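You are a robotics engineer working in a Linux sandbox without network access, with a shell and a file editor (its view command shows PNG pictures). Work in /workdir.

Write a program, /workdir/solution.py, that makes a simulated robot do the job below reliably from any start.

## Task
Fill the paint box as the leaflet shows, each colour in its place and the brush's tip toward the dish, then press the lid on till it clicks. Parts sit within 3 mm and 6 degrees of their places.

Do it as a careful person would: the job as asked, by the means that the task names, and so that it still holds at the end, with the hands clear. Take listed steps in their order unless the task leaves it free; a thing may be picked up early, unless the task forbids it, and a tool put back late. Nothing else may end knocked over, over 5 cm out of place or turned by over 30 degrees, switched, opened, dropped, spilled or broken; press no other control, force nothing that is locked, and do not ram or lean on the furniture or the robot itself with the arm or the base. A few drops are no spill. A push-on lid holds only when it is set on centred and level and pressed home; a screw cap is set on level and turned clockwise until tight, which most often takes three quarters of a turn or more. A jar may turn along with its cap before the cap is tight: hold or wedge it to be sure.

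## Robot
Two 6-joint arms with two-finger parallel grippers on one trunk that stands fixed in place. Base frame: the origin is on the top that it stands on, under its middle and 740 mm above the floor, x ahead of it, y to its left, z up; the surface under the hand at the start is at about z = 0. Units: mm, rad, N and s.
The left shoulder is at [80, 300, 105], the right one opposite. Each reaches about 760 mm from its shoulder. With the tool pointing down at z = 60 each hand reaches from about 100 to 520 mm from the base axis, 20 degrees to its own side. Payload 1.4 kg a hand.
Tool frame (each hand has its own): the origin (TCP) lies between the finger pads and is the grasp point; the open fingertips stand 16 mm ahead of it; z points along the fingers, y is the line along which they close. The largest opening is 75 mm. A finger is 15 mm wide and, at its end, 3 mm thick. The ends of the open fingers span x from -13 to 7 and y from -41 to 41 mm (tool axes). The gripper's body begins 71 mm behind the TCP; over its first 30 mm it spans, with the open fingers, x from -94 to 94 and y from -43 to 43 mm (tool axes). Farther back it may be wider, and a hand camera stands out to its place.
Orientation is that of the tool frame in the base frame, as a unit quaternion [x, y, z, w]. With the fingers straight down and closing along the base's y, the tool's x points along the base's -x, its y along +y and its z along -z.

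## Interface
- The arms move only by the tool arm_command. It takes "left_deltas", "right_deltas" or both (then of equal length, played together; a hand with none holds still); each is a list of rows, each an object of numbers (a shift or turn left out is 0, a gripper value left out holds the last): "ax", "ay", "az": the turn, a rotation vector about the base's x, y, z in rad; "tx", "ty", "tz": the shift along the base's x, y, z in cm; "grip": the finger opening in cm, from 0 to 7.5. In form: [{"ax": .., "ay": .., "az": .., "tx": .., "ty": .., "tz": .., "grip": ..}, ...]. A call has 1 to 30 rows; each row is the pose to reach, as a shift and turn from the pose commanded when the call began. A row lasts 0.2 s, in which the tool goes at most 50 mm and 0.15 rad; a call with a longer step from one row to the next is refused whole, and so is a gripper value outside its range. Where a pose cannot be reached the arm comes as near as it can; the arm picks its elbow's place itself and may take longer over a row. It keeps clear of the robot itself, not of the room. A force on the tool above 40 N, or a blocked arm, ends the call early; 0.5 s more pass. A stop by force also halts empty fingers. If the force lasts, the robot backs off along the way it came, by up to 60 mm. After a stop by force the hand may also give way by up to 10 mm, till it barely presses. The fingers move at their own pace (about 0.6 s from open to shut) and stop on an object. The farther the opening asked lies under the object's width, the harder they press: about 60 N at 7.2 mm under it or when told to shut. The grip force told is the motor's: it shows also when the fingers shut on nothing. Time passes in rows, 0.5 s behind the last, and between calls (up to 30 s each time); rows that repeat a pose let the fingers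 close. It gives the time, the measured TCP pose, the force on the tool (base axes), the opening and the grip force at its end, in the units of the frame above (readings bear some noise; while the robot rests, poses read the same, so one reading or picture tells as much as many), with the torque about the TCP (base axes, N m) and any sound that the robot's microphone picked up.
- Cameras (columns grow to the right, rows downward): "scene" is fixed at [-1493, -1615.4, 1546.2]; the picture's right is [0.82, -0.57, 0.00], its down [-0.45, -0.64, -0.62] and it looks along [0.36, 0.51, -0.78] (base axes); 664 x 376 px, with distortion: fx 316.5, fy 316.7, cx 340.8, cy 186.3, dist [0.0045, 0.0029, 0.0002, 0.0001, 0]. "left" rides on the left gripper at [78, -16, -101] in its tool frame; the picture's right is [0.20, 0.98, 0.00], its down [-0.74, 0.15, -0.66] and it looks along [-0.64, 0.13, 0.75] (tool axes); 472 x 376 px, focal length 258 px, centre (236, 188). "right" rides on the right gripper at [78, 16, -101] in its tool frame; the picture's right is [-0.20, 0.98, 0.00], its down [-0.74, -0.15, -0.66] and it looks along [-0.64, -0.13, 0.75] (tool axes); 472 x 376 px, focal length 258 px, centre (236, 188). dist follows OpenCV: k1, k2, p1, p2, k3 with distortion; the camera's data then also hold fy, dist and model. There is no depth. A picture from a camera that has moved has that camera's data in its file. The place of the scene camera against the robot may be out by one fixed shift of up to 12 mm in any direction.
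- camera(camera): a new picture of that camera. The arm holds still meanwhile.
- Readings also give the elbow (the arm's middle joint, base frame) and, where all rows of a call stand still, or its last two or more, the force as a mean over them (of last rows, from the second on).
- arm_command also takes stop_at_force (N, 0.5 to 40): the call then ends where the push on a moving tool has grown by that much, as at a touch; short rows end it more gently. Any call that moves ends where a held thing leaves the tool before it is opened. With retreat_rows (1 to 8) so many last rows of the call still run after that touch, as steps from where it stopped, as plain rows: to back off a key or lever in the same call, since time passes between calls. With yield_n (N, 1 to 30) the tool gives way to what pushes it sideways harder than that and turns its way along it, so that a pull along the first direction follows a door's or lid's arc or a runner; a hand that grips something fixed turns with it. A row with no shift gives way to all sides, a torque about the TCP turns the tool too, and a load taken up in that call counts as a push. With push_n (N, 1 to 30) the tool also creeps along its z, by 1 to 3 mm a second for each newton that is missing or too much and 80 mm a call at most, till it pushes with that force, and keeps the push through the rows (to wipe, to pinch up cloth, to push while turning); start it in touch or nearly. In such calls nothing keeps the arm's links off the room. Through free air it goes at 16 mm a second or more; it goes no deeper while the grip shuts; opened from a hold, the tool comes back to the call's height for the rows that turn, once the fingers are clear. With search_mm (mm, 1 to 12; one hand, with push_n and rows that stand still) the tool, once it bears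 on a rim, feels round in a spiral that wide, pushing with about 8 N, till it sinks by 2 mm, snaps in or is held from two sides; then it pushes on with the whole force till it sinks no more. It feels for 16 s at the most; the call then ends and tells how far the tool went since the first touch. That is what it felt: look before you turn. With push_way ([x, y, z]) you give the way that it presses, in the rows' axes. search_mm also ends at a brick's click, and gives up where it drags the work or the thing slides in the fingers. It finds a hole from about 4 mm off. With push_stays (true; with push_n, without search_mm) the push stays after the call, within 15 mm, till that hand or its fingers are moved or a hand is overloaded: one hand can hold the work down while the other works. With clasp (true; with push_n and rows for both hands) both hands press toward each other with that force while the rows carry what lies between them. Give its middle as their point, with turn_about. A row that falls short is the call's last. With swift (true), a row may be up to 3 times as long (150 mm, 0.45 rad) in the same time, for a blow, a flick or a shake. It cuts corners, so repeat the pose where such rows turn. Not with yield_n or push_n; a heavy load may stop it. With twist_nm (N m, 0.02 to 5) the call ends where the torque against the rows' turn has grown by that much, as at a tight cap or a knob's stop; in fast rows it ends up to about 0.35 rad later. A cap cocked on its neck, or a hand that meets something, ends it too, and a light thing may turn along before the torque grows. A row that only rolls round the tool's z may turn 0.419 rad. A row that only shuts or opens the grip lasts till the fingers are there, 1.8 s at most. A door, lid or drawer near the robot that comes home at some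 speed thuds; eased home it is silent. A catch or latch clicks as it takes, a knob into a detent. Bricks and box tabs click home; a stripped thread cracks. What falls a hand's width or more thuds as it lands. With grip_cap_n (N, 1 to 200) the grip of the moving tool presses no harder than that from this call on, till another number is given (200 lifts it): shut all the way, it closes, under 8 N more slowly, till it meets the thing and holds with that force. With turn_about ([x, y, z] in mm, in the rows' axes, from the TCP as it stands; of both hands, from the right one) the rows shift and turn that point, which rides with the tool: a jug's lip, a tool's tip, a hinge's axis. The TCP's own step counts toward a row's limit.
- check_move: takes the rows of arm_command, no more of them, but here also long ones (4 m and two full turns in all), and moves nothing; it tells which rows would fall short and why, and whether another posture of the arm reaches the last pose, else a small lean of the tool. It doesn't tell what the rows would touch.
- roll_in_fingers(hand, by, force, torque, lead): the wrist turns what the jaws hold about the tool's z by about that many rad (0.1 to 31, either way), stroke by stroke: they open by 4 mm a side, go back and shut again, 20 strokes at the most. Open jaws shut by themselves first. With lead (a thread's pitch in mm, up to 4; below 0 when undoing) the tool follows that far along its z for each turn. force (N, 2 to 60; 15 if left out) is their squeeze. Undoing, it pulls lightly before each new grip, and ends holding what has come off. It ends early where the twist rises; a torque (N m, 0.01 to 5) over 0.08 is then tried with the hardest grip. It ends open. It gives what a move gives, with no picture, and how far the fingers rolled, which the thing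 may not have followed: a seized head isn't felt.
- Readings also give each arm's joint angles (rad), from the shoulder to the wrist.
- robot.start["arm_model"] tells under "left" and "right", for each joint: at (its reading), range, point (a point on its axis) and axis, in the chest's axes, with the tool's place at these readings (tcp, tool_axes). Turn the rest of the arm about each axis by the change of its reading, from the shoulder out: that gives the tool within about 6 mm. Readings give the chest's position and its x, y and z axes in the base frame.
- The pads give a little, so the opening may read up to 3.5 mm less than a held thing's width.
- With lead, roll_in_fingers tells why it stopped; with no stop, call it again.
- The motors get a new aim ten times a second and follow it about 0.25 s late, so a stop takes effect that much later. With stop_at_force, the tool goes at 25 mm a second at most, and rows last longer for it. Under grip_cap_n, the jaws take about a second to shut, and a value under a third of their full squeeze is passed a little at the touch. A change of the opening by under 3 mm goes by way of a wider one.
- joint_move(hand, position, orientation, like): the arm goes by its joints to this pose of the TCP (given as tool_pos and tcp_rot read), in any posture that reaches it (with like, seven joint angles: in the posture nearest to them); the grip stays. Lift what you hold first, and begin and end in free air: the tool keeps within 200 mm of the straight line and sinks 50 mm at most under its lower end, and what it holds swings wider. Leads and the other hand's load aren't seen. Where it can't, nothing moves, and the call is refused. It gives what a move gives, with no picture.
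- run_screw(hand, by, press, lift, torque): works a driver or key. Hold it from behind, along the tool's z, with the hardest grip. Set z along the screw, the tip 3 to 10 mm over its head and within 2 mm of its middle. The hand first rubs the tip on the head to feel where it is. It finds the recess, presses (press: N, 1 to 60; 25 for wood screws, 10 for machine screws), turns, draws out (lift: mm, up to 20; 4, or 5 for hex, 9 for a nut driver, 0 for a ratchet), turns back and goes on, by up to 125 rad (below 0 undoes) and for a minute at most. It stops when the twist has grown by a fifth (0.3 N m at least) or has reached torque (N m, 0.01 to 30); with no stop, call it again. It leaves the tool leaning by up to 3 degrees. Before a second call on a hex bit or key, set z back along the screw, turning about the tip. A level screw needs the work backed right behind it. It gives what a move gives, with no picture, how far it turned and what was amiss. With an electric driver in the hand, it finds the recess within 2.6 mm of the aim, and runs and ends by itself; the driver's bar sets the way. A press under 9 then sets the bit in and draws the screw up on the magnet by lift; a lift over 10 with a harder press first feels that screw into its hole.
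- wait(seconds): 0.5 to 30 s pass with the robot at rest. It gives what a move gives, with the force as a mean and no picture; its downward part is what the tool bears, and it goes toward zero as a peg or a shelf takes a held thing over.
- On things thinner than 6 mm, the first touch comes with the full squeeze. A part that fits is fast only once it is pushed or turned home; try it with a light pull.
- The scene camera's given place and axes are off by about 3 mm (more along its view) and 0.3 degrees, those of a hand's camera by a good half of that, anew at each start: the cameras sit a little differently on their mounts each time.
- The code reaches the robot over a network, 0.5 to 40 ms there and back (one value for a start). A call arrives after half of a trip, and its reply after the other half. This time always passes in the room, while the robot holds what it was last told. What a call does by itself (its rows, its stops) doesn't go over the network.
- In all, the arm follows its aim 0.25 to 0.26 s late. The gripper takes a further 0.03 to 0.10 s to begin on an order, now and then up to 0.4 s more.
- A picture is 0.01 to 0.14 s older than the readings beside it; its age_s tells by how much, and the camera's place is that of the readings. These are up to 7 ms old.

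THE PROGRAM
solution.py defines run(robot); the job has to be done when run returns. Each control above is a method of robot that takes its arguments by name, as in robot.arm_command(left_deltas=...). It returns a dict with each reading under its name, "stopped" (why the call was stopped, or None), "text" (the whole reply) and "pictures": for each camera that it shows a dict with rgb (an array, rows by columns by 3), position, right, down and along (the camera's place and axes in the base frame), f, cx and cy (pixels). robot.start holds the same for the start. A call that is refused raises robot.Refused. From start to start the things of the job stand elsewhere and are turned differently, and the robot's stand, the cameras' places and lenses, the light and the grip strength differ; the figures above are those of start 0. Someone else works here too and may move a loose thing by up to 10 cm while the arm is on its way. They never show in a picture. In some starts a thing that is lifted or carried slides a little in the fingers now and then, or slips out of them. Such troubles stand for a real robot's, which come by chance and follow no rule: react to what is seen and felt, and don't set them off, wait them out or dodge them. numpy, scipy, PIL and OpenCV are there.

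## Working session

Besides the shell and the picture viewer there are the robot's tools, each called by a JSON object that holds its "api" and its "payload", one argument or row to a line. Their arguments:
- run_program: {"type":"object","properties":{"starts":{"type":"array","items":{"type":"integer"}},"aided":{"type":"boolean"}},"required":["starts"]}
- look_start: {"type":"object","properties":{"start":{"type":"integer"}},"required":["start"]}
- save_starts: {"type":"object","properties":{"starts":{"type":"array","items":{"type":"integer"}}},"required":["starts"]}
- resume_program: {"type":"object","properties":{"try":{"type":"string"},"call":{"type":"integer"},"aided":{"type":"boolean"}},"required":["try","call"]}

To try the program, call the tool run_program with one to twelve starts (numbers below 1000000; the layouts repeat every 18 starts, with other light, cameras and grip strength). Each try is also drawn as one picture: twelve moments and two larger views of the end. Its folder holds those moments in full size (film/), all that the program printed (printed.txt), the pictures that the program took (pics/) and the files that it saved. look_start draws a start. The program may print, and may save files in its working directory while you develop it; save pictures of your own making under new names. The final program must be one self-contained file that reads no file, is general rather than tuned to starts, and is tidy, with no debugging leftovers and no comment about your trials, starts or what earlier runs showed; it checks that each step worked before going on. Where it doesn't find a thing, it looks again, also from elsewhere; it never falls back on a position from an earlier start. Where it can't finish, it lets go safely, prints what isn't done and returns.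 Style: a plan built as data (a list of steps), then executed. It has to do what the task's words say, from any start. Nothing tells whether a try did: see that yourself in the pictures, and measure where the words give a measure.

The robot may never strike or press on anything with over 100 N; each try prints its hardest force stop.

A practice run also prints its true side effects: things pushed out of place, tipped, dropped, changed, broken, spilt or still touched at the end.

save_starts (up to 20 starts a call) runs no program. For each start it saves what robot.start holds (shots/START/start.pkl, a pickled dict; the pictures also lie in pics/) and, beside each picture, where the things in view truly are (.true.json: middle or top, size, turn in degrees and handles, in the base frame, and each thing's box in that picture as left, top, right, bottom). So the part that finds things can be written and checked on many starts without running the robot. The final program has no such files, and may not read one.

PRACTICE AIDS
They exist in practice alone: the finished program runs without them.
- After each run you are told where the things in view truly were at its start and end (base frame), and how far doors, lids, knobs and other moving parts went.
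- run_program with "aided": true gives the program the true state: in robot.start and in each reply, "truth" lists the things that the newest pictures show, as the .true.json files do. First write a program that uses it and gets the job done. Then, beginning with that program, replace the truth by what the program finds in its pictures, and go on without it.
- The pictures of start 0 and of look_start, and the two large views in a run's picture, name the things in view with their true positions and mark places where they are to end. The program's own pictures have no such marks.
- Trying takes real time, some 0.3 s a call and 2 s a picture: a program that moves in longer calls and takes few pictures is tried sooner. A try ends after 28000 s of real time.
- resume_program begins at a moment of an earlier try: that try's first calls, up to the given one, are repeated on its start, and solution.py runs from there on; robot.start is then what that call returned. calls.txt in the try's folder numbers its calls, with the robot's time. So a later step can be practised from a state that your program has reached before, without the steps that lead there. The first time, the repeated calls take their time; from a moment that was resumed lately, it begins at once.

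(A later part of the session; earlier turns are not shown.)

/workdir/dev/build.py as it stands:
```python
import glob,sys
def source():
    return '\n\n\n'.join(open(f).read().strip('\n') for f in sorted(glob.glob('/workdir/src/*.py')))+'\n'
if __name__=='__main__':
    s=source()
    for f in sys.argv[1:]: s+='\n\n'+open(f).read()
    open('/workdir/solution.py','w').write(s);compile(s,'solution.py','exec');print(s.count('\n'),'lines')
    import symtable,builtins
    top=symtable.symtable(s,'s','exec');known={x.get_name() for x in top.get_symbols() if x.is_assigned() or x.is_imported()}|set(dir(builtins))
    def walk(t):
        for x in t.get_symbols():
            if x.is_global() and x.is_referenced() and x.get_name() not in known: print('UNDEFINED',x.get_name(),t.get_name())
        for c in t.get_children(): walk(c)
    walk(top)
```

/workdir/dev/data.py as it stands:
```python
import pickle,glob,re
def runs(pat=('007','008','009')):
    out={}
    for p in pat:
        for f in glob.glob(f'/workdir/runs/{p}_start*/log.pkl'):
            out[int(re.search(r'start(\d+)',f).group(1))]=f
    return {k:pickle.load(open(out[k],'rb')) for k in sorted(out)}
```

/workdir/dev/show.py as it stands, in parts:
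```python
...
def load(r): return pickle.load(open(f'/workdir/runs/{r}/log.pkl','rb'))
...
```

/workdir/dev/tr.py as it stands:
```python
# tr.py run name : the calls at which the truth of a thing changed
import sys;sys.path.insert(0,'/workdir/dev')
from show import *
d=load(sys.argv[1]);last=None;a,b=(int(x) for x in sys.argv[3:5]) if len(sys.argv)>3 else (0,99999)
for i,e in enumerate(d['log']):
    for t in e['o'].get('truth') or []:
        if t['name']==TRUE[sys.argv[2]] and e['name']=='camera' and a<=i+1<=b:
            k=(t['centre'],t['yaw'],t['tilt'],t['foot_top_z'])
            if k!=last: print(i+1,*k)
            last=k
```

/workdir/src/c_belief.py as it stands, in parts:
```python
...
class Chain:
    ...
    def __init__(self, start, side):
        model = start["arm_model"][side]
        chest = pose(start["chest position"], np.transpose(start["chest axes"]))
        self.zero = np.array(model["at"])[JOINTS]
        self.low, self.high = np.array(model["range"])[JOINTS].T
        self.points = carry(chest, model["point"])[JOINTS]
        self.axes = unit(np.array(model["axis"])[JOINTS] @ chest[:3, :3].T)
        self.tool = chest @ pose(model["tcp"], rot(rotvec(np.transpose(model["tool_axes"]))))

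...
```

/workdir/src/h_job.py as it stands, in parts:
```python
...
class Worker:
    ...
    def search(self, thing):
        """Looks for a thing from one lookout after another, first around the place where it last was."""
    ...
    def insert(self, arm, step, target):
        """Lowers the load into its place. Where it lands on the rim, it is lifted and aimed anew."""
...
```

```bash
cd /workdir && cat dev/lib.py dev/tplan.py; cut -c1-200 runs/017_start4/notes.txt | head -120
```

```text
import os;os.environ['OMP_NUM_THREADS']='1';os.environ['OPENBLAS_NUM_THREADS']='1'
import sys,time;sys.path.insert(0,'/workdir/dev')
import build
_s=build.source();_f=f'/tmp/sol_{os.getpid()}.py';open(_f,'w').write(_s);exec(compile(_s,_f,'exec'))
from data import *
from mont import montage,plot
cv2.setNumThreads(1)
np.set_printoptions(precision=2,suppress=True,linewidth=180)
TRUE={'leaflet':'paint box leaflet','lid':'paint box lid','box':'paint box','rail':'pan rail','one tray':'paint pan tray','other tray':'paint pan trayR','brush':'paint brush','dish':'mixing dish',**{p:p+' paint pan' for p in PAINTS}}
def tpose(t): return flat(*t['centre'][:2],t['foot_top_z'][0],np.radians(t['yaw']))
def tname(t): return t['name']+('R' if 'tray' in t['name'] and t['centre'][1]<150 else '')
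def replay(d,tags=None):
    """belief, world, hands, start views, generator of (entry, view)"""
    B=Belief();H={s:Hand(B,d['start'],s) for s in('left','right')};W=World(B)
    S=[View(d['start']['pictures'][s],H[s]) for s in H]
    def gen():
        n=0
        for e in d['log']:
            for m in d['mov'][n:e['nmov']]: H[m['side']].read(m['read'])
            n=e['nmov']
            if tags is None or e['tag'] in tags: yield e,View(e['pic'],H[e['side']])
    return B,W,H,S,gen()
def canvas(v,k=2,g=.7):
    return cv2.resize((255*(v.rgb[...,::-1]/255)**g).astype(np.uint8),None,fx=k,fy=k,interpolation=cv2.INTER_CUBIC)
def dots(im,px,c,k=2,r=1):
    for p in px: cv2.circle(im,tuple(((p+.5)*k-.5).round().astype(int).tolist()),r,c,-1)
def pmap(f,xs):
    import multiprocessing as mp
    with mp.get_context('fork').Pool(2) as p: return p.map(f,xs,1)
def overlay(W,v,k=1,names=None):
    im=canvas(v,k)
    for n,t in W.things.items():
        if t.known and t.kind.outline and (names is None or n in names):
            T=t.seen_from(v.hand.camera)[0];vis=W.visible(v,t,T)
            if vis.any(): dots(im,v.trace(t.outline,T,vis)[1],(0,255,0),k,k//2)
    return im[::-1,::-1]
# offline: cheapest pickups per part from the true layouts (no self-collision check)
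import sys;sys.path.insert(0,'/workdir/dev')
from show import *
LAY=pickle.load(open('/workdir/dev/lay.pkl','rb'));d=load('013_start1')
class R: start=d['start']
def world(s):
    w=Worker(R);L=LAY[s]
    for a in w.arms: a.allows=lambda *q:True
    for n,t in w.things.items():
        k=TRUE.get(n,'brush rest')
        if k in L: t.T=tpose(L[k]);t.known=True
    return w
def one(s):
    w=world(s);txt=f"{s} box {w.box.T[:2,3].round()} {np.degrees(yaw_of(w.box.T)):.0f}:"
    for st in PLAN:
        t=w.things[st.part]
        if st.skill is not Worker.put_in: continue
        if not t.known: txt+=f' ?{t.name}';continue
        try:
            c=w.planner.fetch(t,st.seats(w.things));r=w.planner.opening(t,c.grasp)[0]
            if c.cost>2.5 or r>1: txt+=f" {t.name}({t.T[0,3]:.0f},{t.T[1,3]:.0f},{t.T[2,3]:.0f}) {c.arm.side[0]}{'' if len(c.stops)>1 else '*'} {c.cost:.1f}/g{c.grasp.cost:.1f}/r{r:.1f};"
            elif len(c.stops)==1: txt+=' *'
        except Setback as e: txt+=f' [{e}]'
        t.assume(w.things[st.holder],flat(*st.seat),np.ones(6))
    return txt
if __name__=='__main__': print('\n'.join(pmap(one,range(18))))
68 missing []
72 pick rail left direct cost 0.1 grasp 0.0 26 42 [315. 139.   0.]
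95   aimed BRR [-0.2 -0.2  6.2  0.   0.2 -0.1]
97   down BRR [ 1.1  0.4  1.6  0.6 -0.5 -0. ] F 5.2 [-18.   8.   7.   0.   1.  16.]
105   inspected BRR (-0.2, array([-0.5, -0.4, -0.3,  0.2,  0. ,  0. ])) [-17.1   7.7   6.    0.    0.   14. ]
109 pick yellow left direct cost 0.0 grasp 0.0 19 35 [405. 477.   0.]
137   aimed BRY [ 0.7  0.7  7.1 -0.  -0.6  0. ]
139   down BR- [-0.7 -0.5  0.9 -1.3  0.4 -0.2] F 4.4 [-104.1    7.2    9.     0.     1.    20. ]
147   inspected BRY (0.6, array([-0.4, -0.4,  0.6, -0.1, -0. , -0.2])) [-104.1    7.2    9.     0.     0.    20. ]
151 pick orange left direct cost 0.0 grasp 0.0 19 35 [183.  -4.   0.]
178   aimed BRO [-0.2  0.9  7.1  0.3 -0.4  0.1]
180   down BR- [-0.7 -0.4  0.7 -1.   0.6 -0.1] F 2.6 [-85.1   6.5   9.    0.    1.   20. ]
188   inspected BRO (0.6, array([-0.4, -0.3,  0.6,  0. , -0.4,  0.1])) [-85.1   6.5   9.    0.    0.   20. ]
192 pick red left direct cost 0.0 grasp 0.0 19 35 [177. 159.   0.]
225   aimed BRR [-0.8 -0.5  7.3  0.2  0.5  0.2]
227   down BR- [ 0.2  0.3  0.3  1.4 -0.8 -0. ] F 2.9 [-66.1   5.8   9.    0.    2.   20. ]
235   inspected BRR (0.5, array([-0.3, -0.3,  0.5, -0.1, -0.2,  0.1])) [-66.1   5.8   9.    0.    0.   20. ]
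237 pick pink left RELAY cost 1.8 grasp 1.5 16 25 [469. 100.   0.]
264 aside [220. 530.   0.]
268 pick pink left direct cost 0.0 grasp 0.0 19 35 [220. 530.   0.]
297   aimed BRP [ 0.7  0.7  7.4  0.2 -0.9  0.2]
299   down BR- [-0.4 -0.4  0.3 -0.8  0.1  0.1] F 2.0 [-47.1   6.2   9.    1.    0.   20. ]
307   inspected BRP (0.6, array([-0.2, -0.3,  0.5, -0.1, -0.4,  0.4])) [-47.1   6.2   9.    1.    0.   20. ]
311 pick purple left direct cost 0.0 grasp 0.0 19 35 [108. -92.   0.]
345   aimed BRP [-0.4 -0.5  6.8 -0.   0.5 -0.1]
347   down BR- [ 0.5  0.3  3.2  0.5 -0.1 -0.2] F 6.5 [-29.1   6.5  13.    0.    0.   24. ]
355   inspected BRP (4.2, array([-1. ,  0. ,  2.5, -0.3, 12.3,  1.2])) [-27.1   6.5   9.    2.   19.   24. ]
355 SETBACK the purple does not lie flat in its place
359 pick purple left RELAY cost 0.0 grasp 0.0 19 35 [266. 111.  11.]
382 aside [218. 529.   0.]
386 pick purple left direct cost 0.0 grasp 0.0 19 35 [218. 529.   0.]
415   aimed BR- [ 0.1  0.3  6.2 -0.  -0.1  0.2]
417   down BR- [ 0.2 -0.5 -0.5 -1.   1.1  0. ] F 3.7 [-28.1   7.5   9.    0.    2.   20. ]
425   inspected BRP (0.5, array([-0.2, -0.3,  0.5, -0.1, -0.1, -0. ])) [-27.   7.   9.   0.   0.  20.]
438 pick blue right RELAY cost 0.0 grasp 0.0 19 35 [ 70. 103.   0.]
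468 aside [ 337. -302.   -0.]
472 pick blue right direct cost 0.7 grasp 0.7 19 35 [ 337. -302.   -0.]
503   aimed BRB [ 0.1 -0.2  6.4  0.3 -0.1 -0. ]
505   down BR- [-1.1  0.3  2.2  0.4  0.5  0. ] F 2.9 [-9.  7.  9.  0.  2. 20.]
513   inspected BRB (0.4, array([-0.1, -0.3,  0.4, -0. , -0.1, -0.2])) [-9.  7.  9.  0.  0. 20.]
530 pick teal left RELAY cost 0.0 grasp 0.0 19 35 [386. 207.  -0.]
558 aside [216. 527.   0.]
562 pick teal left direct cost 0.0 grasp 0.0 19 35 [216. 527.   0.]
592   aimed BRT [ 0.3  0.6  7.5  0.3 -0.2 -0.1]
594   down BR- [-0.  -0.4 -0.6 -0.6  1.2 -0. ] F 2.3 [10.  7.  9.  0.  1. 20.]
602   inspected BRT (0.6, array([-0.2, -0.4,  0.5, -0.3, -0.2,  0.1])) [10.  7.  9.  0.  0. 20.]
604 pick green right RELAY cost 5.2 grasp 3.5 19 24 [311. -86.   4.]
629 aside [ 340. -300.    0.]
633 pick green right direct cost 0.3 grasp 0.0 19 35 [ 340. -300.    0.]
689   aimed BRG [-0.6 -0.6  7.2 -0.2 -0.1  0.2]
691   down BR- [-1.1 -0.1  1.9  0.1  0.5  0.2] F 3.3 [30.  7.  9.  0.  2. 21.]
699   inspected BRG (0.4, array([ 0.2, -0.1,  0.4, -0.2,  0. , -0.1])) [30.  7.  9.  0.  0. 20.]
709 pick brown right direct cost 0.0 grasp 0.0 19 35 [  46. -102.    0.]
734   aimed BRB [ 0.7 -0.2  6.9 -0.4  0.1  0.2]
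736   down BR- [-0.   0.   2.  -0.   0.8  0.2] F 0.6 [50.  7. 12.  0.  1. 23.]
744   inspected BRB (0.4, array([-0.1, -0.3,  0.3, -0.2,  0.1, -0.1])) [49.  7.  9.  0.  0. 20.]
768 pick black left RELAY cost 0.0 grasp 0.0 16 32 [357. 353.  -0.]
792 aside [221. 531.   0.]
796 pick black left direct cost 0.0 grasp 0.0 19 35 [221. 531.   0.]
817   aimed B-- [ 0.3  0.3  6.2 -0.1 -0.2  0.3]
819   down B-- [-0.4 -0.6  0.1 -0.6  0.8  0.3] F 2.4 [68.  6.  9.  0.  1. 20.]
827   inspected BRB (0.4, array([-0.2, -0.4,  0.3, -0.4, -0.1,  0.2])) [68.  6.  9.  0.  0. 20.]
831 pick brush left direct cost 1.3 grasp 0.0 9 25 [438. 275.   9.]
867   aimed BRB [ 0.2  0.7  5.6 -0.  -0.6 -0.1]
869   down BRB [-0.9 -0.4  0.7 -0.7  0.8  0.2] F 3.8 [-31. -16.   6.   0.   1.  15.]
877   inspected BRB (0.4, array([-0.9,  0.9,  0.1, -0. ,  0.2,  0.3])) [-31. -16.   6.   0.   0.  15.]
882 pick dish left direct cost 0.0 grasp 0.0 40 56 [157.  73.   0.]
938   aimed B-D [-1.1  0.3  6.4  0.2  0.9  0. ]
940   down B-- [-0.1  0.5  2.2  0.4  0.2  0. ] F 1.4 [98. -2.  9.  0.  1. 21.]
948   inspected BRD (-0.1, array([-0.6, -0.2, -0.5,  0.5,  0.6,  0.2])) [98. -1.  6.  0.  0. 18.]
953 REVIEWED {}
957 pick lid left direct cost 0.0 grasp 0.0 56 72 [402.  55.  -1.]
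1019   aimed --L [-2.5 -1.4 10.4  4.5 -0.2  0.1]
1021   down --L [-2.2 -1.   9.3  5.4 -0.2  0.2] F 12.3 [-3.5 30.9 14.  12.   5.  41. ]
1048   aimed --L [-1.5 -1.4  9.2  7.5 -1.3 -0. ]
1050   down --L [-1.5 -1.2  8.1  8.1 -0.9  0.1] F 9.5 [-3.5 30.9 11.  12.   8.  41. ]
1064   aimed --L [-1.9 -1.   9.   9.2 -1.5 -0. ]
1066   down --L [-1.9 -0.4  7.6  9.9 -0.9  0.2] F 10.3 [-1.8 32.3  9.  12.  10.  41. ]
1106   aimed --L [ 0.1 -0.3  7.4 11.8 -1.9  0.1]
1108   down --L [ 1.   0.6  6.8 12.3 -1.2  0.2] F 10.5 [-3.9 32.9  7.  12.  12.  41. ]
1148   aimed --L [ 0.1 -0.7  7.1 12.6 -0.3  0. ]
1150   down --L [ 1.4  0.2  6.3 13.2 -0.9  0.1] F 10.2 [-4. 35.  6. 13. 12. 42.]
1190   aimed --L [-0.6  0.1  7.  13.4 -0.1  0. ]
1192   down --L [ 0.7  0.8  5.8 13.9 -0.8  0.1] F 10.3 [-3.8 34.   5.  13.  13.  42. ]
1193 SETBACK the lid does not go into its place
1211 aside [219. 530.   0.]
1215 pick lid left direct cost 0.0 grasp 0.0 56 72 [219. 530.   0.]
1232 SETBACK the box is not where it was
1234 searching box
1253 REPLY None ['the left upper arm leant on something, up to 7 N']
1254 REPLY None ['the left upper arm leant on something, up to 9 N']
1256 REPLY None ['the left upper arm leant on something, up to 9 N']
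1260 REPLY None ['the left upper arm leant on something, up to 9 N']
1261 search box False [262.  89.  -1.] [226.0, 87.0, 5.0]
1261 SETBACK the left arm was stopped on its way
1262 REPLY None ['the left upper arm leant on something, up to 9 N']
1262 searching box
1264 search box False [262.  89.  -1.] [226.0, 87.0, 5.0]
1264 SETBACK the left arm was stopped on its way
1265 REPLY None ['the left upper arm leant on something, up to 9 N']
1265 searching box
1267 search box False [262.  89.  -1.] [226.0, 87.0, 5.0]
1267 SETBACK the left arm was stopped on its way
1268 REPLY None ['the left upper arm leant on something, up to 9 N']
1268 searching box
1270 search box False [262.  89.  -1.] [226.0, 87.0, 5.0]
1270 SETBACK the left arm was stopped on its way
1271 REPLY None ['the left upper arm leant on something, up to 9 N']
1271 searching box
1273 search box False [262.  89.  -1.] [226.0, 87.0, 5.0]
1273 SETBACK the left arm was stopped on its way
1274 REPLY None ['the left upper arm leant on something, up to 9 N']
1274 searching box
1276 search box False [262.  89.  -1.] [226.0, 87.0, 5.0]
1276 SETBACK the left arm was stopped on its way
1277 REPLY None ['the left upper arm leant on something, up to 9 N']
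1277 searching box
1279 search box False [262.  89.  -1.] [226.0, 87.0, 5.0]
1279 SETBACK the left arm was stopped on its way
1280 REPLY None ['the left upper arm leant on something, up to 9 N']
```

```bash
cd /workdir && python3 dev/tr.py 017_start4 box | tail -22; FULL=1 python3 dev/show.py 017_start4 975 978 981 990 1019 1232 1240 1250
```

```text
5 [254.0, 74.0, 5.0] -90.0 0 [0.0, 11.0]
97 [253.0, 74.0, 5.0] -90.0 0 [0.0, 11.0]
101 [257.0, 75.0, 5.0] -91.0 0 [0.0, 11.0]
180 [257.0, 76.0, 5.0] -91.0 0 [0.0, 11.0]
227 [256.0, 77.0, 5.0] -91.0 0 [0.0, 11.0]
417 [255.0, 79.0, 5.0] -91.0 0 [0.0, 11.0]
421 [259.0, 80.0, 5.0] -90.0 0 [0.0, 11.0]
594 [258.0, 82.0, 5.0] -90.0 0 [0.0, 11.0]
819 [258.0, 83.0, 5.0] -90.0 0 [0.0, 11.0]
993 [230.0, 84.0, 5.0] -102.0 0 [0.0, 11.0]
1019 [229.0, 84.0, 5.0] -102.0 0 [0.0, 11.0]
1064 [228.0, 85.0, 5.0] -102.0 0 [0.0, 11.0]
1093 [227.0, 86.0, 5.0] -102.0 0 [0.0, 11.0]
1122 [227.0, 86.0, 5.0] -103.0 0 [0.0, 11.0]
1135 [226.0, 86.0, 5.0] -103.0 0 [0.0, 11.0]
1150 [226.0, 87.0, 5.0] -103.0 0 [0.0, 11.0]
1238 lid None (np.float64(0.97), np.float64(0.67), 'grey', array([ 0.16,  0.06,  0.27,  0.  , -0.  ,  0.  ]))
1246 lid None (np.float64(0.92), np.float64(0.67), 'grey', array([ 0.04, -0.05,  0.12, -0.  ,  0.  ,  0.  ]))
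```

View /tmp/a.png

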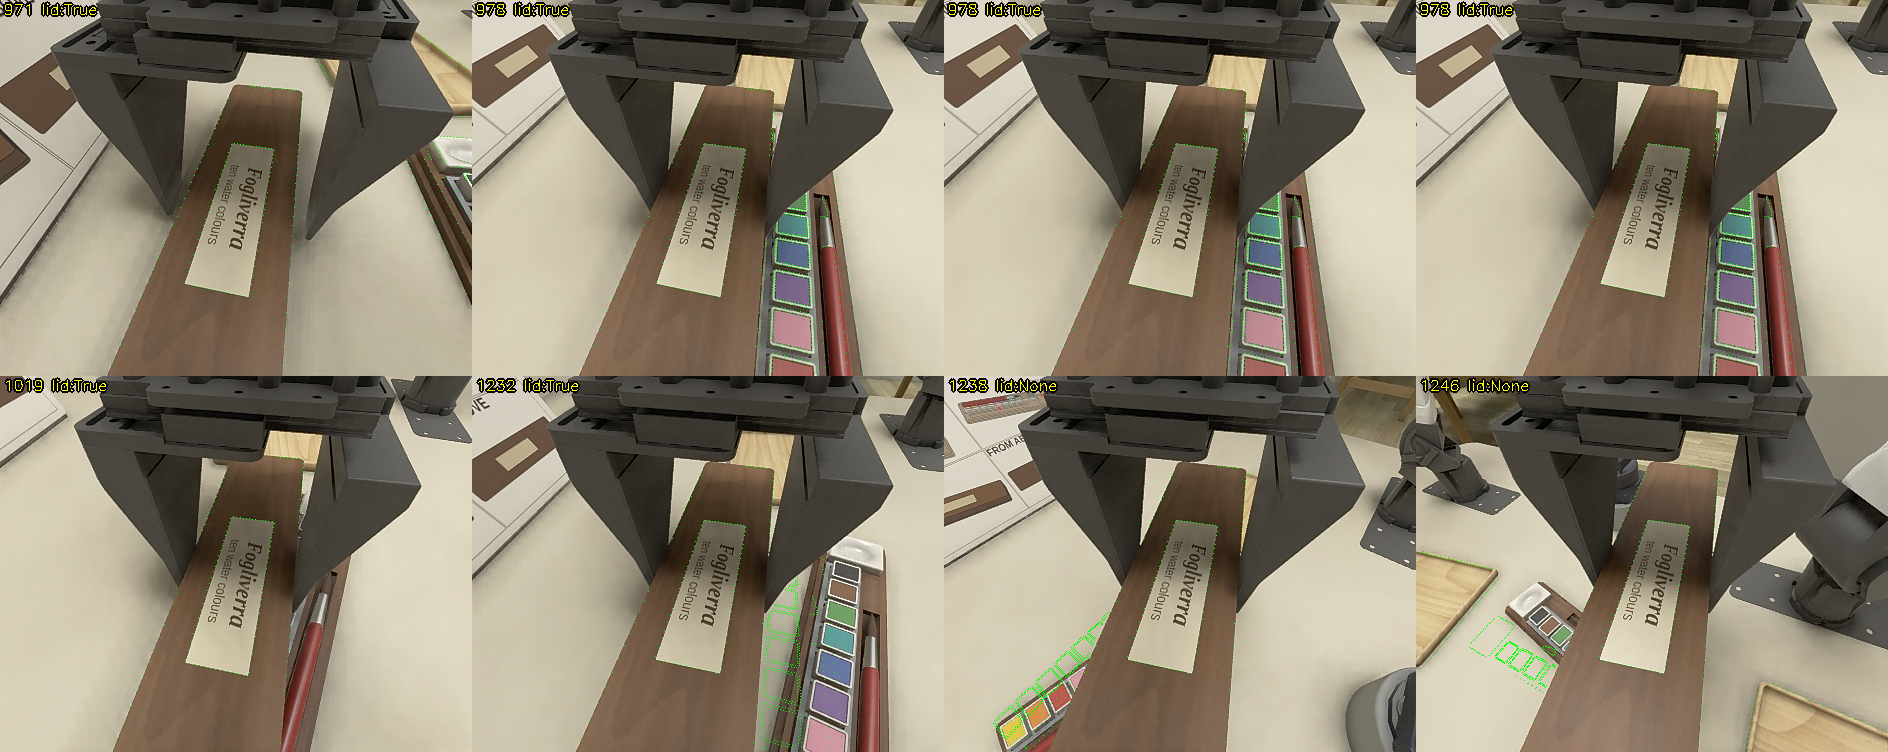

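```bash
cd /workdir && cat > /tmp/t.py <<'E'
import sys;sys.path.insert(0,'/workdir/dev')
from show import *
d=load('017_start4')
for i in range(970,996):
    e=d['log'][i];o=e['o']
    tr={t['name']:t for t in o.get('truth') or []}
    l=tr.get('paint box lid');b=tr.get('paint box')
    print(i+1,e['name'],len(e['kw'].get('left_deltas',[])),o.get('left_tool_pos'),o.get('left_wrist_force'),l and e['name']=='camera' and (l['centre'],l['foot_top_z'],l['tilt']),b and b['centre'], e.get('state') and e['state']['poses']['lid'][:3,3].round(1))
E
python3 /tmp/t.py; grep -n "someone\|Someone" -r runs/017_start4/*.txt | head
```

```text
971 camera 0 None None ([396.0, 44.0, 10.0], [0.0, 21.0], 0) [258.0, 83.0, 5.0] [401.7  54.6  -0.8]
972 arm_command 3 [396.1, 43.4, 26.1] [0.2, -0.2, -0.3] False [258.0, 83.0, 5.0] None
973 arm_command 11 [393.1, 44.8, 62.8] [-0.3, 0.4, -1.9] False [258.0, 83.0, 5.0] None
974 check_move 6 None None False [258.0, 83.0, 5.0] None
975 arm_command 7 [309.8, 83.3, 72.4] [2.1, -1.4, -0.2] False [258.0, 83.0, 5.0] None
976 camera 0 None None ([311.0, 85.0, 58.0], [46.0, 70.0], 1) [258.0, 83.0, 5.0] [314.4  93.3  47.1]
977 arm_command 5 [310.8, 83.7, 49.0] [0.6, 0.1, 1.1] False [258.0, 83.0, 5.0] None
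978 camera 0 None None ([312.0, 85.0, 35.0], [24.0, 46.0], 0) [258.0, 83.0, 5.0] [315.2  93.5  24.3]
979 arm_command 8 [260.0, 82.6, 49.8] [2.9, -1.3, 0.2] False [232.0, 84.0, 5.0] None
980 arm_command 6 [258.7, 81.2, 43.9] [2.2, 1.7, 7.8] False [231.0, 85.0, 5.0] None
981 arm_command 4 [259.6, 81.2, 43.6] [-1.0, 1.5, 7.3] False [231.0, 85.0, 5.0] None
982 arm_command 4 [260.0, 81.1, 43.6] [-1.3, 2.5, 7.3] False [231.0, 84.0, 5.0] None
983 arm_command 4 [259.7, 80.8, 43.5] [-0.5, 2.6, 8.1] False [231.0, 84.0, 5.0] None
984 arm_command 4 [260.0, 81.0, 43.5] [-1.0, 1.8, 8.5] False [231.0, 84.0, 5.0] None
985 arm_command 4 [260.1, 80.9, 43.4] [-0.2, 2.8, 8.4] False [231.0, 84.0, 5.0] None
986 arm_command 4 [260.1, 81.0, 43.4] [0.3, 1.4, 7.1] False [230.0, 84.0, 5.0] None
987 arm_command 4 [259.9, 80.7, 43.3] [-0.9, 1.7, 8.0] False [230.0, 84.0, 5.0] None
988 arm_command 4 [259.1, 80.0, 43.1] [-1.5, 2.6, 9.9] False [230.0, 84.0, 5.0] None
989 arm_command 4 [259.0, 79.8, 43.2] [-0.9, 1.5, 6.7] False [230.0, 84.0, 5.0] None
990 arm_command 4 [259.0, 79.9, 43.2] [-0.7, 2.1, 7.1] False [230.0, 84.0, 5.0] None
991 arm_command 4 [259.4, 80.1, 43.1] [-0.5, 1.1, 9.5] False [230.0, 84.0, 5.0] None
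992 arm_command 4 [259.3, 80.1, 43.1] [-0.5, 2.4, 8.6] False [230.0, 84.0, 5.0] None
993 camera 0 None None ([261.0, 82.0, 30.0], [19.0, 41.0], 0) [230.0, 84.0, 5.0] [263.8  87.3  18.8]
994 arm_command 4 [259.5, 80.2, 42.8] [-0.6, 1.1, 9.0] False [230.0, 84.0, 5.0] None
995 arm_command 4 [258.6, 80.4, 43.1] [0.5, 1.3, 7.2] False [230.0, 84.0, 5.0] None
996 arm_command 4 [259.1, 79.6, 42.8] [-1.0, 2.1, 10.0] False [230.0, 84.0, 5.0] None
```

```bash
cd /workdir && for s in 0 2 3 7; do echo == $s; grep -v "aimed\|  down\|inspected" runs/017_start$s/notes.txt | cut -c1-170 | awk 'NR<=34'; done
```

```text
== 0
68 missing ['yellow']
72 pick rail left direct cost 0.0 grasp 0.0 26 42 [370. 117.  -0.]
102 searching yellow
118 search yellow True [130. 304.   0.] [135.0, 308.0, 6.0]
158 pick yellow left RELAY cost 5.9 grasp 3.5 19 35 [130. 304.   0.]
161 REPLY stopped in row 24 (left hand): the arm was blocked (arm near the robot's body); the commanded pose is now the measured one ['stops so far: 1', "stopped in row 2
161 SETBACK the left arm was stopped on its way
162 REPLY None ['stops so far: 1']
163 REPLY None ['stops so far: 1']
248 pick yellow left RELAY cost 7.2 grasp 5.5 16 32 [130. 304.   0.]
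251 REPLY None ["left hand out of reach, approached as far as the arm can: row 21 (row 21: the arm would meet the robot's body; short by 3.0 mm and 0.017 rad)", 'stops so
251 SETBACK the left arm was stopped on its way
252 REPLY None ['stops so far: 1']
253 REPLY None ['stops so far: 1']
393 pick yellow left RELAY cost 9.1 grasp 6.5 16 21 [130. 304.   0.]
395 REPLY None ['stops so far: 1']
397 REPLY None ['stops so far: 1']
398 SETBACK the yellow is not where it was
399 REPLY None ['stops so far: 1']
400 REPLY None ['stops so far: 1']
401 REPLY None ['stops so far: 1']
401 searching yellow
404 REPLY None ['stops so far: 1']
405 search yellow True [130. 305.   0.] [135.0, 308.0, 6.0]
446 pick yellow left RELAY cost 6.0 grasp 3.5 19 35 [130. 305.   0.]
449 REPLY stopped in row 28 (left hand): the arm was blocked (arm near the robot's body); the commanded pose is now the measured one ['stops so far: 2', "stopped in row 2
449 SETBACK the left arm was stopped on its way
450 REPLY None ['stops so far: 2']
451 REPLY None ['stops so far: 2']
535 pick yellow left RELAY cost 7.2 grasp 5.5 16 32 [130. 305.   0.]
538 REPLY None ['stops so far: 2']
540 REPLY None ['stops so far: 2']
542 REPLY None ['stops so far: 2']
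543 REPLY None ['stops so far: 2']
== 2
68 missing ['blue']
72 pick rail left direct cost 0.0 grasp 0.0 26 42 [493. 365.  -0.]
135 pick yellow left direct cost 2.9 grasp 1.5 19 35 [190. 263.   0.]
210 pick orange left direct cost 2.0 grasp 0.0 19 35 [222.  29.   0.]
246 SETBACK the orange does not lie flat in its place
256 pick orange left RELAY cost 0.9 grasp 0.0 19 35 [141. 183.  12.]
285 aside [219. 528.   0.]
295 pick orange left direct cost 1.9 grasp 0.0 19 35 [219. 528.   0.]
349 SETBACK the orange does not lie flat in its place
359 pick orange left RELAY cost 0.7 grasp 0.0 19 35 [140. 182.  12.]
386 aside [217. 527.   0.]
396 pick orange left direct cost 1.9 grasp 0.0 19 35 [217. 527.   0.]
429 SETBACK the orange does not lie flat in its place
439 pick orange left RELAY cost 0.7 grasp 0.0 19 35 [140. 182.  12.]
466 aside [220. 531.   0.]
476 pick orange left direct cost 1.9 grasp 0.0 19 35 [220. 531.   0.]
512 SETBACK the orange does not lie flat in its place
522 pick orange left RELAY cost 0.8 grasp 0.0 19 35 [140. 181.  12.]
550 aside [218. 529.   0.]
560 pick orange left direct cost 1.9 grasp 0.0 19 35 [218. 529.   0.]
613 SETBACK the orange does not lie flat in its place
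623 pick orange left RELAY cost 0.6 grasp 0.0 19 35 [139. 181.  12.]
650 aside [219. 529.   0.]
660 pick orange left direct cost 1.9 grasp 0.0 19 35 [219. 529.   0.]
695 SETBACK the orange does not lie flat in its place
705 pick orange left RELAY cost 0.8 grasp 0.0 19 35 [140. 180.  12.]
731 aside [218. 528.   0.]
741 pick orange left direct cost 1.8 grasp 0.0 19 35 [218. 528.   0.]
819 pick red left RELAY cost 4.7 grasp 3.5 16 32 [129. 260.   1.]
845 aside [218. 531.   0.]
851 pick red left direct cost 1.0 grasp 0.0 19 35 [218. 531.   0.]
908 pick pink right RELAY cost 0.0 grasp 0.0 16 32 [ 276. -251.   -0.]
932 aside [159.  -4.   0.]
946 pick pink right direct cost 2.5 grasp 1.5 19 35 [159.  -4.   0.]
== 3
68 missing ['grey']
72 pick rail left direct cost 0.0 grasp 0.0 26 42 [325. 158.   0.]
128 pick yellow left direct cost 1.5 grasp 1.5 19 35 [445. 295.  -0.]
189 pick orange left direct cost 0.8 grasp 0.0 19 31 [ 261. -164.    0.]
238 pick red left direct cost 0.0 grasp 0.0 19 35 [379. 486.  -0.]
344 pick pink left RELAY cost 6.9 grasp 5.5 16 32 [132. 317.   0.]
365 aside [327. 237.  -0.]
369 pick pink left direct cost 0.0 grasp 0.0 19 35 [327. 237.  -0.]
413 pick purple left RELAY cost 1.9 grasp 1.5 16 25 [80.  3.  0.]
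437 aside [328. 233.  -0.]
441 pick purple left direct cost 0.0 grasp 0.0 19 35 [328. 233.  -0.]
499 pick blue left RELAY cost 2.3 grasp 0.0 16 32 [133. 207.  -0.]
520 aside [328. 232.  -0.]
524 pick blue left direct cost 0.0 grasp 0.0 19 35 [328. 232.  -0.]
560 pick teal left direct cost 0.0 grasp 0.0 19 35 [ 90. 473.   0.]
594 SETBACK the teal does not lie flat in its place
600 pick teal left direct cost 0.0 grasp 0.0 19 35 [224. 208.  14.]
732 SETBACK the teal does not go into its place
746 aside [331. 232.   0.]
750 pick teal left direct cost 0.0 grasp 0.0 19 35 [331. 232.   0.]
801 pick green right RELAY cost 0.0 grasp 0.0 19 35 [98. 49.  1.]
825 aside [148.  -3.   0.]
848 pick green right RELAY cost 0.0 grasp 0.0 19 35 [148.  -3.   0.]
871 aside [149.  -3.   0.]
894 pick green right RELAY cost 0.0 grasp 0.0 19 35 [149.  -3.   0.]
916 aside [150.  -3.   0.]
916 SETBACK no hand gets a good hold of the green
938 pick green right RELAY cost 0.0 grasp 0.0 19 35 [150.  -3.   0.]
959 aside [149.  -2.   0.]
979 pick green right RELAY cost 0.0 grasp 0.0 19 35 [149.  -2.   0.]
1002 aside [149.  -1.   0.]
1023 pick green right RELAY cost 0.0 grasp 0.0 19 35 [149.  -1.   0.]
1043 aside [149.  -1.   0.]
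1043 SETBACK no hand gets a good hold of the green
== 7
68 missing []
72 pick rail left direct cost 0.0 grasp 0.0 26 42 [393. 149.  -0.]
123 pick yellow left direct cost 0.0 grasp 0.0 19 35 [342. 231.   0.]
161 pick orange right RELAY cost 0.1 grasp 0.0 16 32 [ 205. -227.    0.]
183 aside [162.  -1.   0.]
190 pick orange right RELAY cost 0.0 grasp 0.0 19 35 [162.  -1.   0.]
210 aside [155.  -1.  -0.]
224 pick orange right RELAY cost 0.0 grasp 0.0 16 32 [155.  -1.  -0.]
244 aside [160.  -1.   0.]
244 SETBACK no hand gets a good hold of the orange
257 pick orange right RELAY cost 0.0 grasp 0.0 16 32 [160.  -1.   0.]
278 aside [164.   0.   0.]
289 pick orange right RELAY cost 0.0 grasp 0.0 16 32 [164.   0.   0.]
309 aside [160.  -0.   0.]
320 pick orange right RELAY cost 0.0 grasp 0.0 16 32 [160.  -0.   0.]
341 aside [160.  -1.   0.]
341 SETBACK no hand gets a good hold of the orange
354 pick orange right RELAY cost 0.0 grasp 0.0 16 32 [160.  -1.   0.]
374 aside [160.  -1.   0.]
385 pick orange right RELAY cost 0.0 grasp 0.0 16 32 [160.  -1.   0.]
405 aside [160.  -1.   0.]
416 pick orange right RELAY cost 0.0 grasp 0.0 16 32 [160.  -1.   0.]
436 aside [161.  -2.   0.]
436 SETBACK no hand gets a good hold of the orange
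449 pick orange right RELAY cost 0.0 grasp 0.0 16 32 [161.  -2.   0.]
469 aside [156.  -1.   0.]
480 pick orange right RELAY cost 0.0 grasp 0.0 16 32 [156.  -1.   0.]
500 aside [161.  -1.   0.]
511 pick orange right RELAY cost 0.0 grasp 0.0 16 32 [161.  -1.   0.]
536 aside [160.  -1.   0.]
536 SETBACK no hand gets a good hold of the orange
549 pick orange right RELAY cost 0.0 grasp 0.0 16 32 [160.  -1.   0.]
571 aside [160.  -2.   0.]
582 pick orange right RELAY cost 0.0 grasp 0.0 16 32 [160.  -2.   0.]
```

```bash
cd /workdir && grep "aimed\|  down\|inspected" runs/017_start2/notes.txt | cut -c1-150 | sed 's/array//; s/  */ /g' | head -30; echo; awk '$1>=560 && $1<=800' runs/017_start3/notes.txt | cut -c1-150| sed 's/array//; s/  */ /g'; grep -v "aimed\|  down\|inspected" runs/017_start2/notes.txt | cut -c1-230 | tail -n +35 | head -24
```

```text
105 aimed BRR [ 1.2 -0.3 6.5 0.1 -0.3 -0. ]
107 down BRR [ 0.2 0.3 2.7 1. -0.6 -0.1] F 8.3 [-15.3 7.6 6. 0. 1. 18. ]
112 aimed BRR [ 0.5 -0.6 5.9 0.3 -1.5 -0.1]
114 down BRR [-1.6 0.4 1.9 1.1 -0.5 -0. ] F 7.7 [-17.3 7.8 6. 0. 1. 16. ]
122 inspected BRR (-0.3, ([-0. , 0.6, -0.3, -0.1, -0. , -0. ])) [-17.3 7.8 6. 0. 0. 14. ]
181 aimed BRY [ 1.3 -1.2 6.9 0.2 -0.7 0. ]
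183 down BR- [-0.8 0.4 1.4 2.5 2.2 0.2] F 6.6 [-103.8 7.1 9. 1. 4. 22. ]
191 inspected BRY (0.9, ([-0.3, 0.1, 0.7, -0.5, -1.1, -0. ])) [-103.7 7.9 9. 0. 0. 20. ]
236 aimed BRO [ 0.6 -0.8 6.4 -0.2 -0.5 -0.2]
238 down BR- [-1.2 0.9 2.7 1.7 1.6 -0.3] F 8.3 [-86.6 8.1 13. -1. 2. 24. ]
246 inspected BRO (3.9, ([-1.1, -0.9, 2.1, -2.7, 9.1, -3.2])) [-84.7 6.9 9. -2. 20. 24. ]
339 aimed BRO [ 1. -1.2 7.1 -0.2 0.2 -0.1]
341 down BR- [-1.2 1.1 2.8 2.1 2.5 -0.1] F 6.4 [-85.7 7. 12. 0. 4. 25. ]
349 inspected BRO (inf, ([-1.8, -0.7, 2.2, -2.1, 11. , -3.6])) [-84.8 5.9 9. -3. 21. 25. ]
419 aimed BRO [ 0.7 -0.7 6.4 -0.2 0.4 -0.1]
421 down BR- [-1. 1.1 2.3 1.8 2.3 0. ] F 8.9 [-86.7 7.1 12. 0. 3. 25. ]
429 inspected BRO (inf, ([-1.9, -0.7, 2.1, -2.1, 10.9, -3.4])) [-84.8 5.9 9. -2. 21. 25. ]
502 aimed BRO [ 0.9 -0.6 6.9 0.3 0.1 -0.3]
504 down BR- [-0.9 1.4 2.7 2.5 2.1 -0.4] F 9.0 [-85.6 8.5 12. -1. 4. 25. ]
512 inspected BRO (3.9, ([-1.2, -0.6, 2.1, -2.4, 9.6, -3.4])) [-84.7 7.4 9. -3. 20. 24. ]
603 aimed BRO [ 1.3 -1.7 7.5 0.1 -0.5 -0.3]
605 down BR- [-0.9 0.7 2.4 2.4 1.7 -0.3] F 9.4 [-86.7 7.6 12. -1. 3. 25. ]
613 inspected BRO (inf, ([-2.1, -0. , 2.1, -0.9, 14.3, -1. ])) [-85.6 8.5 9. -1. 20. 24. ]
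685 aimed BRO [ 0.7 -1. 6.7 0.9 0.6 -0. ]
687 down BR- [-0.9 1.1 2.7 3. 2.4 -0. ] F 8.5 [-85.6 8.5 12. 0. 4. 25. ]
695 inspected BRO (4.0, ([-1.2, -0.5, 2.1, -3.2, 10. , -2.6])) [-84.6 8.4 9. -2. 19. 24. ]
776 aimed BRO [ 1.4 -1.3 7.4 0.6 -0.6 0.2]
778 down BR- [ 0.5 0.9 -0.4 3.3 1.3 0.2] F 5.4 [-84.7 7.4 9. 0. 4. 22. ]
786 inspected BRO (0.4, ([-0.3, 0.3, 0.4, -0.2, -0.2, -0.3])) [-84.6 8.4 9. 0. 0. 20. ]
882 aimed BRR [ 0.9 -0.9 6.5 0.9 0.4 -0. ]

560 pick teal left direct cost 0.0 grasp 0.0 19 35 [ 90. 473. 0.]
584 aimed BRT [ 0.5 0.6 6.7 -0. 0. -0.1]
586 down BR- [-0.9 -1.3 1.9 -1.6 1.1 -0.1] F 6.5 [13.4 9. 13. 0. 1. 24. ]
594 inspected BRT (5.8, ([-0.8, 0.9, 4.7, 2.3, -5.2, -1.4])) [11.6 6.8 9. 2. 20. 25. ]
594 SETBACK the teal does not lie flat in its place
600 pick teal left direct cost 0.0 grasp 0.0 19 35 [224. 208. 14.]
644 aimed BRT [-1.3 -0.7 7.3 -1.5 0.9 0.1]
646 down BR- [-0.5 0.7 4.1 -0.1 -0.1 0.1] F 8.0 [10.3 7.9 8. 3. 23. 26. ]
664 aimed BRT [-0.8 -0.1 6.8 -1.2 0.4 0.2]
666 down BR- [-0.2 0.7 4.1 0. -0.5 0.1] F 9.5 [10.3 7.9 8. 3. 23. 26. ]
679 aimed BRT [ 0.3 -0.1 6.6 -1.4 -0.2 -0. ]
681 down BR- [ 0.8 0.6 4.1 -0.3 -1. 0.1] F 8.7 [12.2 8.3 8. 3. 24. 26. ]
690 aimed BRT [-1.5 -0.2 6.8 -1.7 0.1 0.3]
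692 down BR- [-0.7 0.7 4. -0.4 -0.8 0.4] F 7.9 [10.2 8.1 8. 3. 24. 26. ]
702 aimed BRT [-0.8 -0. 6.7 -0.9 -0.3 -0.1]
704 down BR- [-0.2 0.7 3.9 0.5 -1.3 -0.2] F 8.4 [10.3 7.1 8. 2. 24. 26. ]
729 aimed BRT [-0.1 -1.4 7.4 -1.4 -0.8 0.3]
731 down BRT [ 0.2 -1.5 6.9 -0.3 -1.7 0.4] F 10.6 [11.4 5.4 11. 3. 25. 29. ]
732 SETBACK the teal does not go into its place
746 aside [331. 232. 0.]
750 pick teal left direct cost 0.0 grasp 0.0 19 35 [331. 232. 0.]
780 aimed BRT [-0.4 -0.5 7.4 -0.5 0.1 0.4]
782 down BR- [ 0.3 0.5 0.4 1.1 -0.8 0.3] F 4.0 [12.1 8.5 9. 0. 2. 20. ]
790 inspected BRT (0.6, ([0.2, 0.4, 0.5, 0.3, 0.4, 0. ])) [12.1 8.5 9. 0. 0. 20. ]
1045 pick purple right direct cost 0.9 grasp 0.7 19 35 [ 199. -244.   -0.]
1085 searching blue
1103 search blue True [123. 323.   0.] [129.0, 323.0, 6.0]
1173 pick blue left RELAY cost 7.3 grasp 5.5 16 32 [123. 323.   0.]
1196 aside [214. 530.  -0.]
1200 pick blue left direct cost 0.0 grasp 0.0 19 35 [214. 530.  -0.]
1236 pick teal left direct cost 0.0 grasp 0.0 19 35 [298. 267.  -0.]
1277 pick green left direct cost 0.0 grasp 0.0 19 35 [121.  97.   1.]
1314 pick brown left direct cost 0.0 grasp 0.0 19 35 [ 160. -137.    0.]
1317 SETBACK the brown is not where it was
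1319 searching brown
1328 search brown True [  99. -197.    0.] [101.0, -192.0, 6.0]
1371 pick brown right RELAY cost 4.1 grasp 4.1 16 32 [  99. -197.    0.]
1375 REPLY None ["right hand out of reach, approached as far as the arm can: row 15 (row 15: the arm would meet the robot's body; short by 6.0 mm and 0.035 rad)"]
1375 SETBACK the right arm was stopped on its way
1409 pick brown right RELAY cost 3.7 grasp 3.1 16 32 [  99. -197.    0.]
1411 REPLY None ["right hand out of reach, approached as far as the arm can: row 2 (row 2: the arm would meet the robot's body; short by 5.0 mm and 0.07 rad)"]
1411 SETBACK the right arm was stopped on its way
1435 pick brown right RELAY cost 3.4 grasp 2.3 16 32 [  99. -197.    0.]
1440 REPLY None ["right hand out of reach, approached as far as the arm can: row 1 (row 1: the arm would meet the robot's body; short by 6.0 mm and 0.017 rad)"]
1440 SETBACK the right arm was stopped on its way
1451 pick brown right RELAY cost 2.2 grasp 1.5 16 32 [ 101. -195.    0.]
1455 REPLY None ["right hand out of reach, approached as far as the arm can: row 1 (row 1: the arm would meet the robot's body; short by 6.0 mm and 0.017 rad)"]
1455 SETBACK the right arm was stopped on its way
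```

```bash
cd /workdir && ls runs | tail -22 | tr '\n' ' '; for r in 014 015 016; do f=$(ls -d runs/${r}_* | head -1); echo == $f; wc $f/printed.txt; head -c 1800 $f/printed.txt; done; cat > /tmp/t.py <<'E'
import sys;sys.path.insert(0,'/workdir/dev')
from show import *
import re,collections
C=collections.Counter()
for s in (0,2,7):
  d=load(f'017_start{s}')
  for e in d['log']:
    if e['name']=='check_move': C[re.sub(r'[\d.\-]+(, [\d.\-]+)*','#',e['o']['text'])[:150]]+=1
for k,v in C.most_common(14): print(v,repr(k))
print(d['start']['arm_model']['left']['point'],d['start']['arm_model']['left']['range'])
E
python3 /tmp/t.py
```

```text
013_start8 014_start3 015_start0 015_start1 015_start2 015_start3 016_start0 016_start1 016_start13 016_start14 016_start2 016_start3 016_start4 016_start7 017_start0 017_start1 017_start13 017_start14 017_start2 017_start3 017_start4 017_start7 == runs/014_start3
 1  6 24 runs/014_start3/printed.txt
calls 1193 pics 0 cpu 7
== runs/015_start0
 1  6 23 runs/015_start0/printed.txt
calls 377 pics 0 cpu 2
== runs/016_start0
 12  44 380 runs/016_start0/printed.txt
Traceback (most recent call last):
  File "solution.py", line 1676, in run
    try: body(Rec(robot))
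         ~~~~^^^^^^^^^^^^
  File "solution.py", line 1635, in run
    worker.carry_out(PLAN)
    ~~~~~~~~~~~~~~~~^^^^^^
  File "solution.py", line 1576, in carry_out
    setbacks = Counter()
               ^^^^^^^
NameError: name 'Counter' is not defined
calls 74 pics 18 cpu 18
1227 "left hand would fall short: row # (row #: the arm would meet the robot's body; short by # mm and # rad; no clear posture reaches the last pose from he"
580 'every row is in reach'
280 'left hand would fall short: row # (row #: the arm would meet the other arm; short by # mm and # rad; no clear posture reaches the last pose from here)'
182 'left hand would fall short: row # (row #: joint # at its end (# is at the shoulder); short by # mm and # rad; no clear posture reaches the last pose f'
129 'right hand would fall short: row # (row #: the arm would meet the other arm; short by # mm and # rad; no clear posture reaches the last pose from here'
115 'left hand would fall short: row # (row #: the arm would meet the other arm; short by # mm and # rad; no clear posture reaches the last pose from here;'
104 'right hand would fall short: row # (row #: joint # at its end (# is at the shoulder); short by # mm and # rad; no clear posture reaches the last pose '
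63 'right hand would fall short: row # (row #: joint # at its end (# is at the shoulder); short by # mm and # rad; another posture of the arm reaches the '
60 "right hand would fall short: row # (row #: the arm would meet the robot's body; short by # mm and # rad; no clear posture reaches the last pose from h"
36 'left hand would fall short: row # (row #: joint # at its end (# is at the shoulder); short by # mm and # rad; another posture of the arm reaches the l'
12 "left hand would fall short: row # (row #: the arm would meet the robot's body; short by # mm and # rad; another posture of the arm reaches the last po"
5 "right hand would fall short: row # (row #: the arm would meet the robot's body; short by # mm and # rad; another posture of the arm reaches the last p"
1 'right hand would fall short: row # (row #: the arm would meet the other arm; short by # mm and # rad; another posture of the arm reaches the last pose'
[[60.0, 300.0, -40.9], [80.0, 299.7, 0.0], [80.0, 299.7, 0.0], [192.2, 298.3, 239.0], [444.2, 295.2, 247.4], [482.9, 294.8, 173.0], [443.0, 294.8, 138.2]] [[-2.58309, 3.01942], [-1.53589, 2.05949], [0.0, 0.0], [0.03491, 3.05433], [-1.53589, 1.53589], [0.03491, 3.10669], [-2.05949, 2.05949]]
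```

```bash
cd /workdir && ls runs/017_start0; cat runs/017_start0/printed.txt | cut -c1-300; cat > /tmp/t.py <<'E'
import sys;sys.path.insert(0,'/workdir/dev')
from show import *
import re,collections
d=load('017_start0')
for i in (158,159,160,248,249,250,447,448):
    e=d['log'][i];o=e['o'];print(i+1,e['name'],len(e['kw']['left_deltas']),[l for l in o['text'].split('\n') if not l.startswith(('right','chest','clock','left_elbow','left_finger','left_tcp'))])
C=collections.Counter()
for s in (2,3,4,7):
  d=load(f'017_start{s}')
  for e in d['log']:
    if e['name']=='check_move' and 'at its end' in e['o']['text']:
        m=re.search(r'\(row (\d+): joint (\d)',e['o']['text']);C[(s,len(list(e['kw'].values())[0]),m and m.groups())]+=1
print(C)
E
python3 /tmp/t.py
```

```text
calls.txt
film
film.png
log.pkl
notes.txt
pics
printed.txt
solution.py
Stopped, as no arm reaches the yellow. Not done: put in yellow, put in orange, put in red, put in pink, put in purple, put in blue, put in teal, put in green, put in brown, put in black, put in brush, put in dish, review box, put in lid, press home lid.
calls 1671 pics 37 cpu 61
159 check_move 20 ["left hand would fall short: row 16, 17, 18, 19, 20 (row 16: the arm would meet the robot's body; short by 11.0 mm and 0.14 rad; another posture of the arm reaches the last pose)"]
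160 check_move 22 ['every row is in reach']
161 arm_command 26 ['left_tool_pos: [133.6, 346.3, 71.3]', 'left_wrist_force: [-0.1, 1.1, -0.6]', 'left_wrist_torque: [-0.06, -0.01, 0.02]', 'left_joint angles: [-0.939, -0.08, 0.0, 2.323, 1.37, 1.368, -0.031]', "left joints allow a turn about the tool's z of: [0.0, -1.396]", 'stops so far: 1', "stopped in row 24 (left hand): the arm was blocked (arm near the robot's body); the commanded pose is now the measured one"]
249 check_move 11 ["left hand would fall short: row 1, 2, 3, 4, 5, 6, 7, 8, 9, 10, 11 (row 1: the arm would meet the robot's body; short by 4.0 mm and 0.157 rad; another posture of the arm reaches the last pose)"]
250 check_move 12 ['every row is in reach']
251 arm_command 23 ['left_tool_pos: [146.3, 308.8, 65.9]', 'left_wrist_force: [1.8, 0.4, 0.5]', 'left_wrist_torque: [-0.02, -0.04, 0.01]', 'left_joint angles: [0.136, -0.113, 0.0, 2.334, 1.374, 1.538, -0.63]', "left hand out of reach, approached as far as the arm can: row 21 (row 21: the arm would meet the robot's body; short by 3.0 mm and 0.017 rad)", "left joints allow a turn about the tool's z of: [0.0, -0.175]", 'stops so far: 1']
448 check_move 24 ['every row is in reach']
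449 arm_command 30 ['left_tool_pos: [141.0, 341.8, 79.7]', 'left_wrist_force: [-0.5, -0.6, -1.2]', 'left_wrist_torque: [0.02, -0.02, 0.01]', 'left_joint angles: [-0.703, -0.152, 0.0, 2.29, 1.389, 1.487, 0.154]', "left joints allow a turn about the tool's z of: [0.175, -1.571]", 'stops so far: 2', "stopped in row 28 (left hand): the arm was blocked (arm near the robot's body); the commanded pose is now the measured one"]
Counter({(3, 7, ('3', '6')): 332, (2, 7, ('3', '6')): 139, (2, 7, ('4', '6')): 8, (2, 7, ('4', '4')): 5, (2, 25, ('18', '6')): 2, (2, 26, ('19', '6')): 2, (2, 22, ('15', '6')): 2, (2, 29, ('20', '6')): 2, (2, 21, ('14', '6')): 2, (3, 25, ('18', '6')): 2, (3, 26, ('19', '6')): 2, (3, 22, ('15', '6')): 2, (3, 29, ('20', '6')): 2, (3, 23, ('18', '6')): 2, (4, 25, ('18', '6')): 2, (4, 22, ('15', '6')): 2, (4, 29, ('20', '6')): 2, (4, 23, ('19', '6')): 2, (7, 25, ('18', '6')): 2, (7, 26, ('19', '6')): 2, (7, 22, ('15', '6')): 2, (7, 29, ('20', '6')): 2, (7, 7, ('3', '6')): 2, (3, 21, ('14', '6')): 1, (3, 21, ('15', '6')): 1, (3, 21, ('17', '6')): 1, (3, 22, ('18', '6')): 1, (3, 15, ('12', '6')): 1, (3, 24, ('18', '6')): 1, (3, 27, ('20', '6')): 1, (3, 7, ('6', '6')): 1, (3, 7, ('4', '6')): 1, (3, 18, ('16', '6')): 1, (3, 19, ('17', '4')): 1, (3, 20, ('16', '6')): 1, (4, 26, ('19', '6')): 1, (4, 21, ('15', '6')): 1, (4, 26, ('19', '4')): 1, (4, 21, ('14', '6')): 1, (4, 23, ('20', '6')): 1, (4, 24, ('20', '6')): 1, (4, 17, ('14', '6')): 1, (4, 26, ('21', '6')): 1, (4, 18, ('17', '4')): 1, (4, 20, ('18', '6')): 1, (4, 25, ('21', '6')): 1, (4, 21, ('18', '6')): 1, (7, 21, ('15', '6')): 1, (7, 21, ('14', '6')): 1, (7, 7, ('4', '6')): 1})
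```

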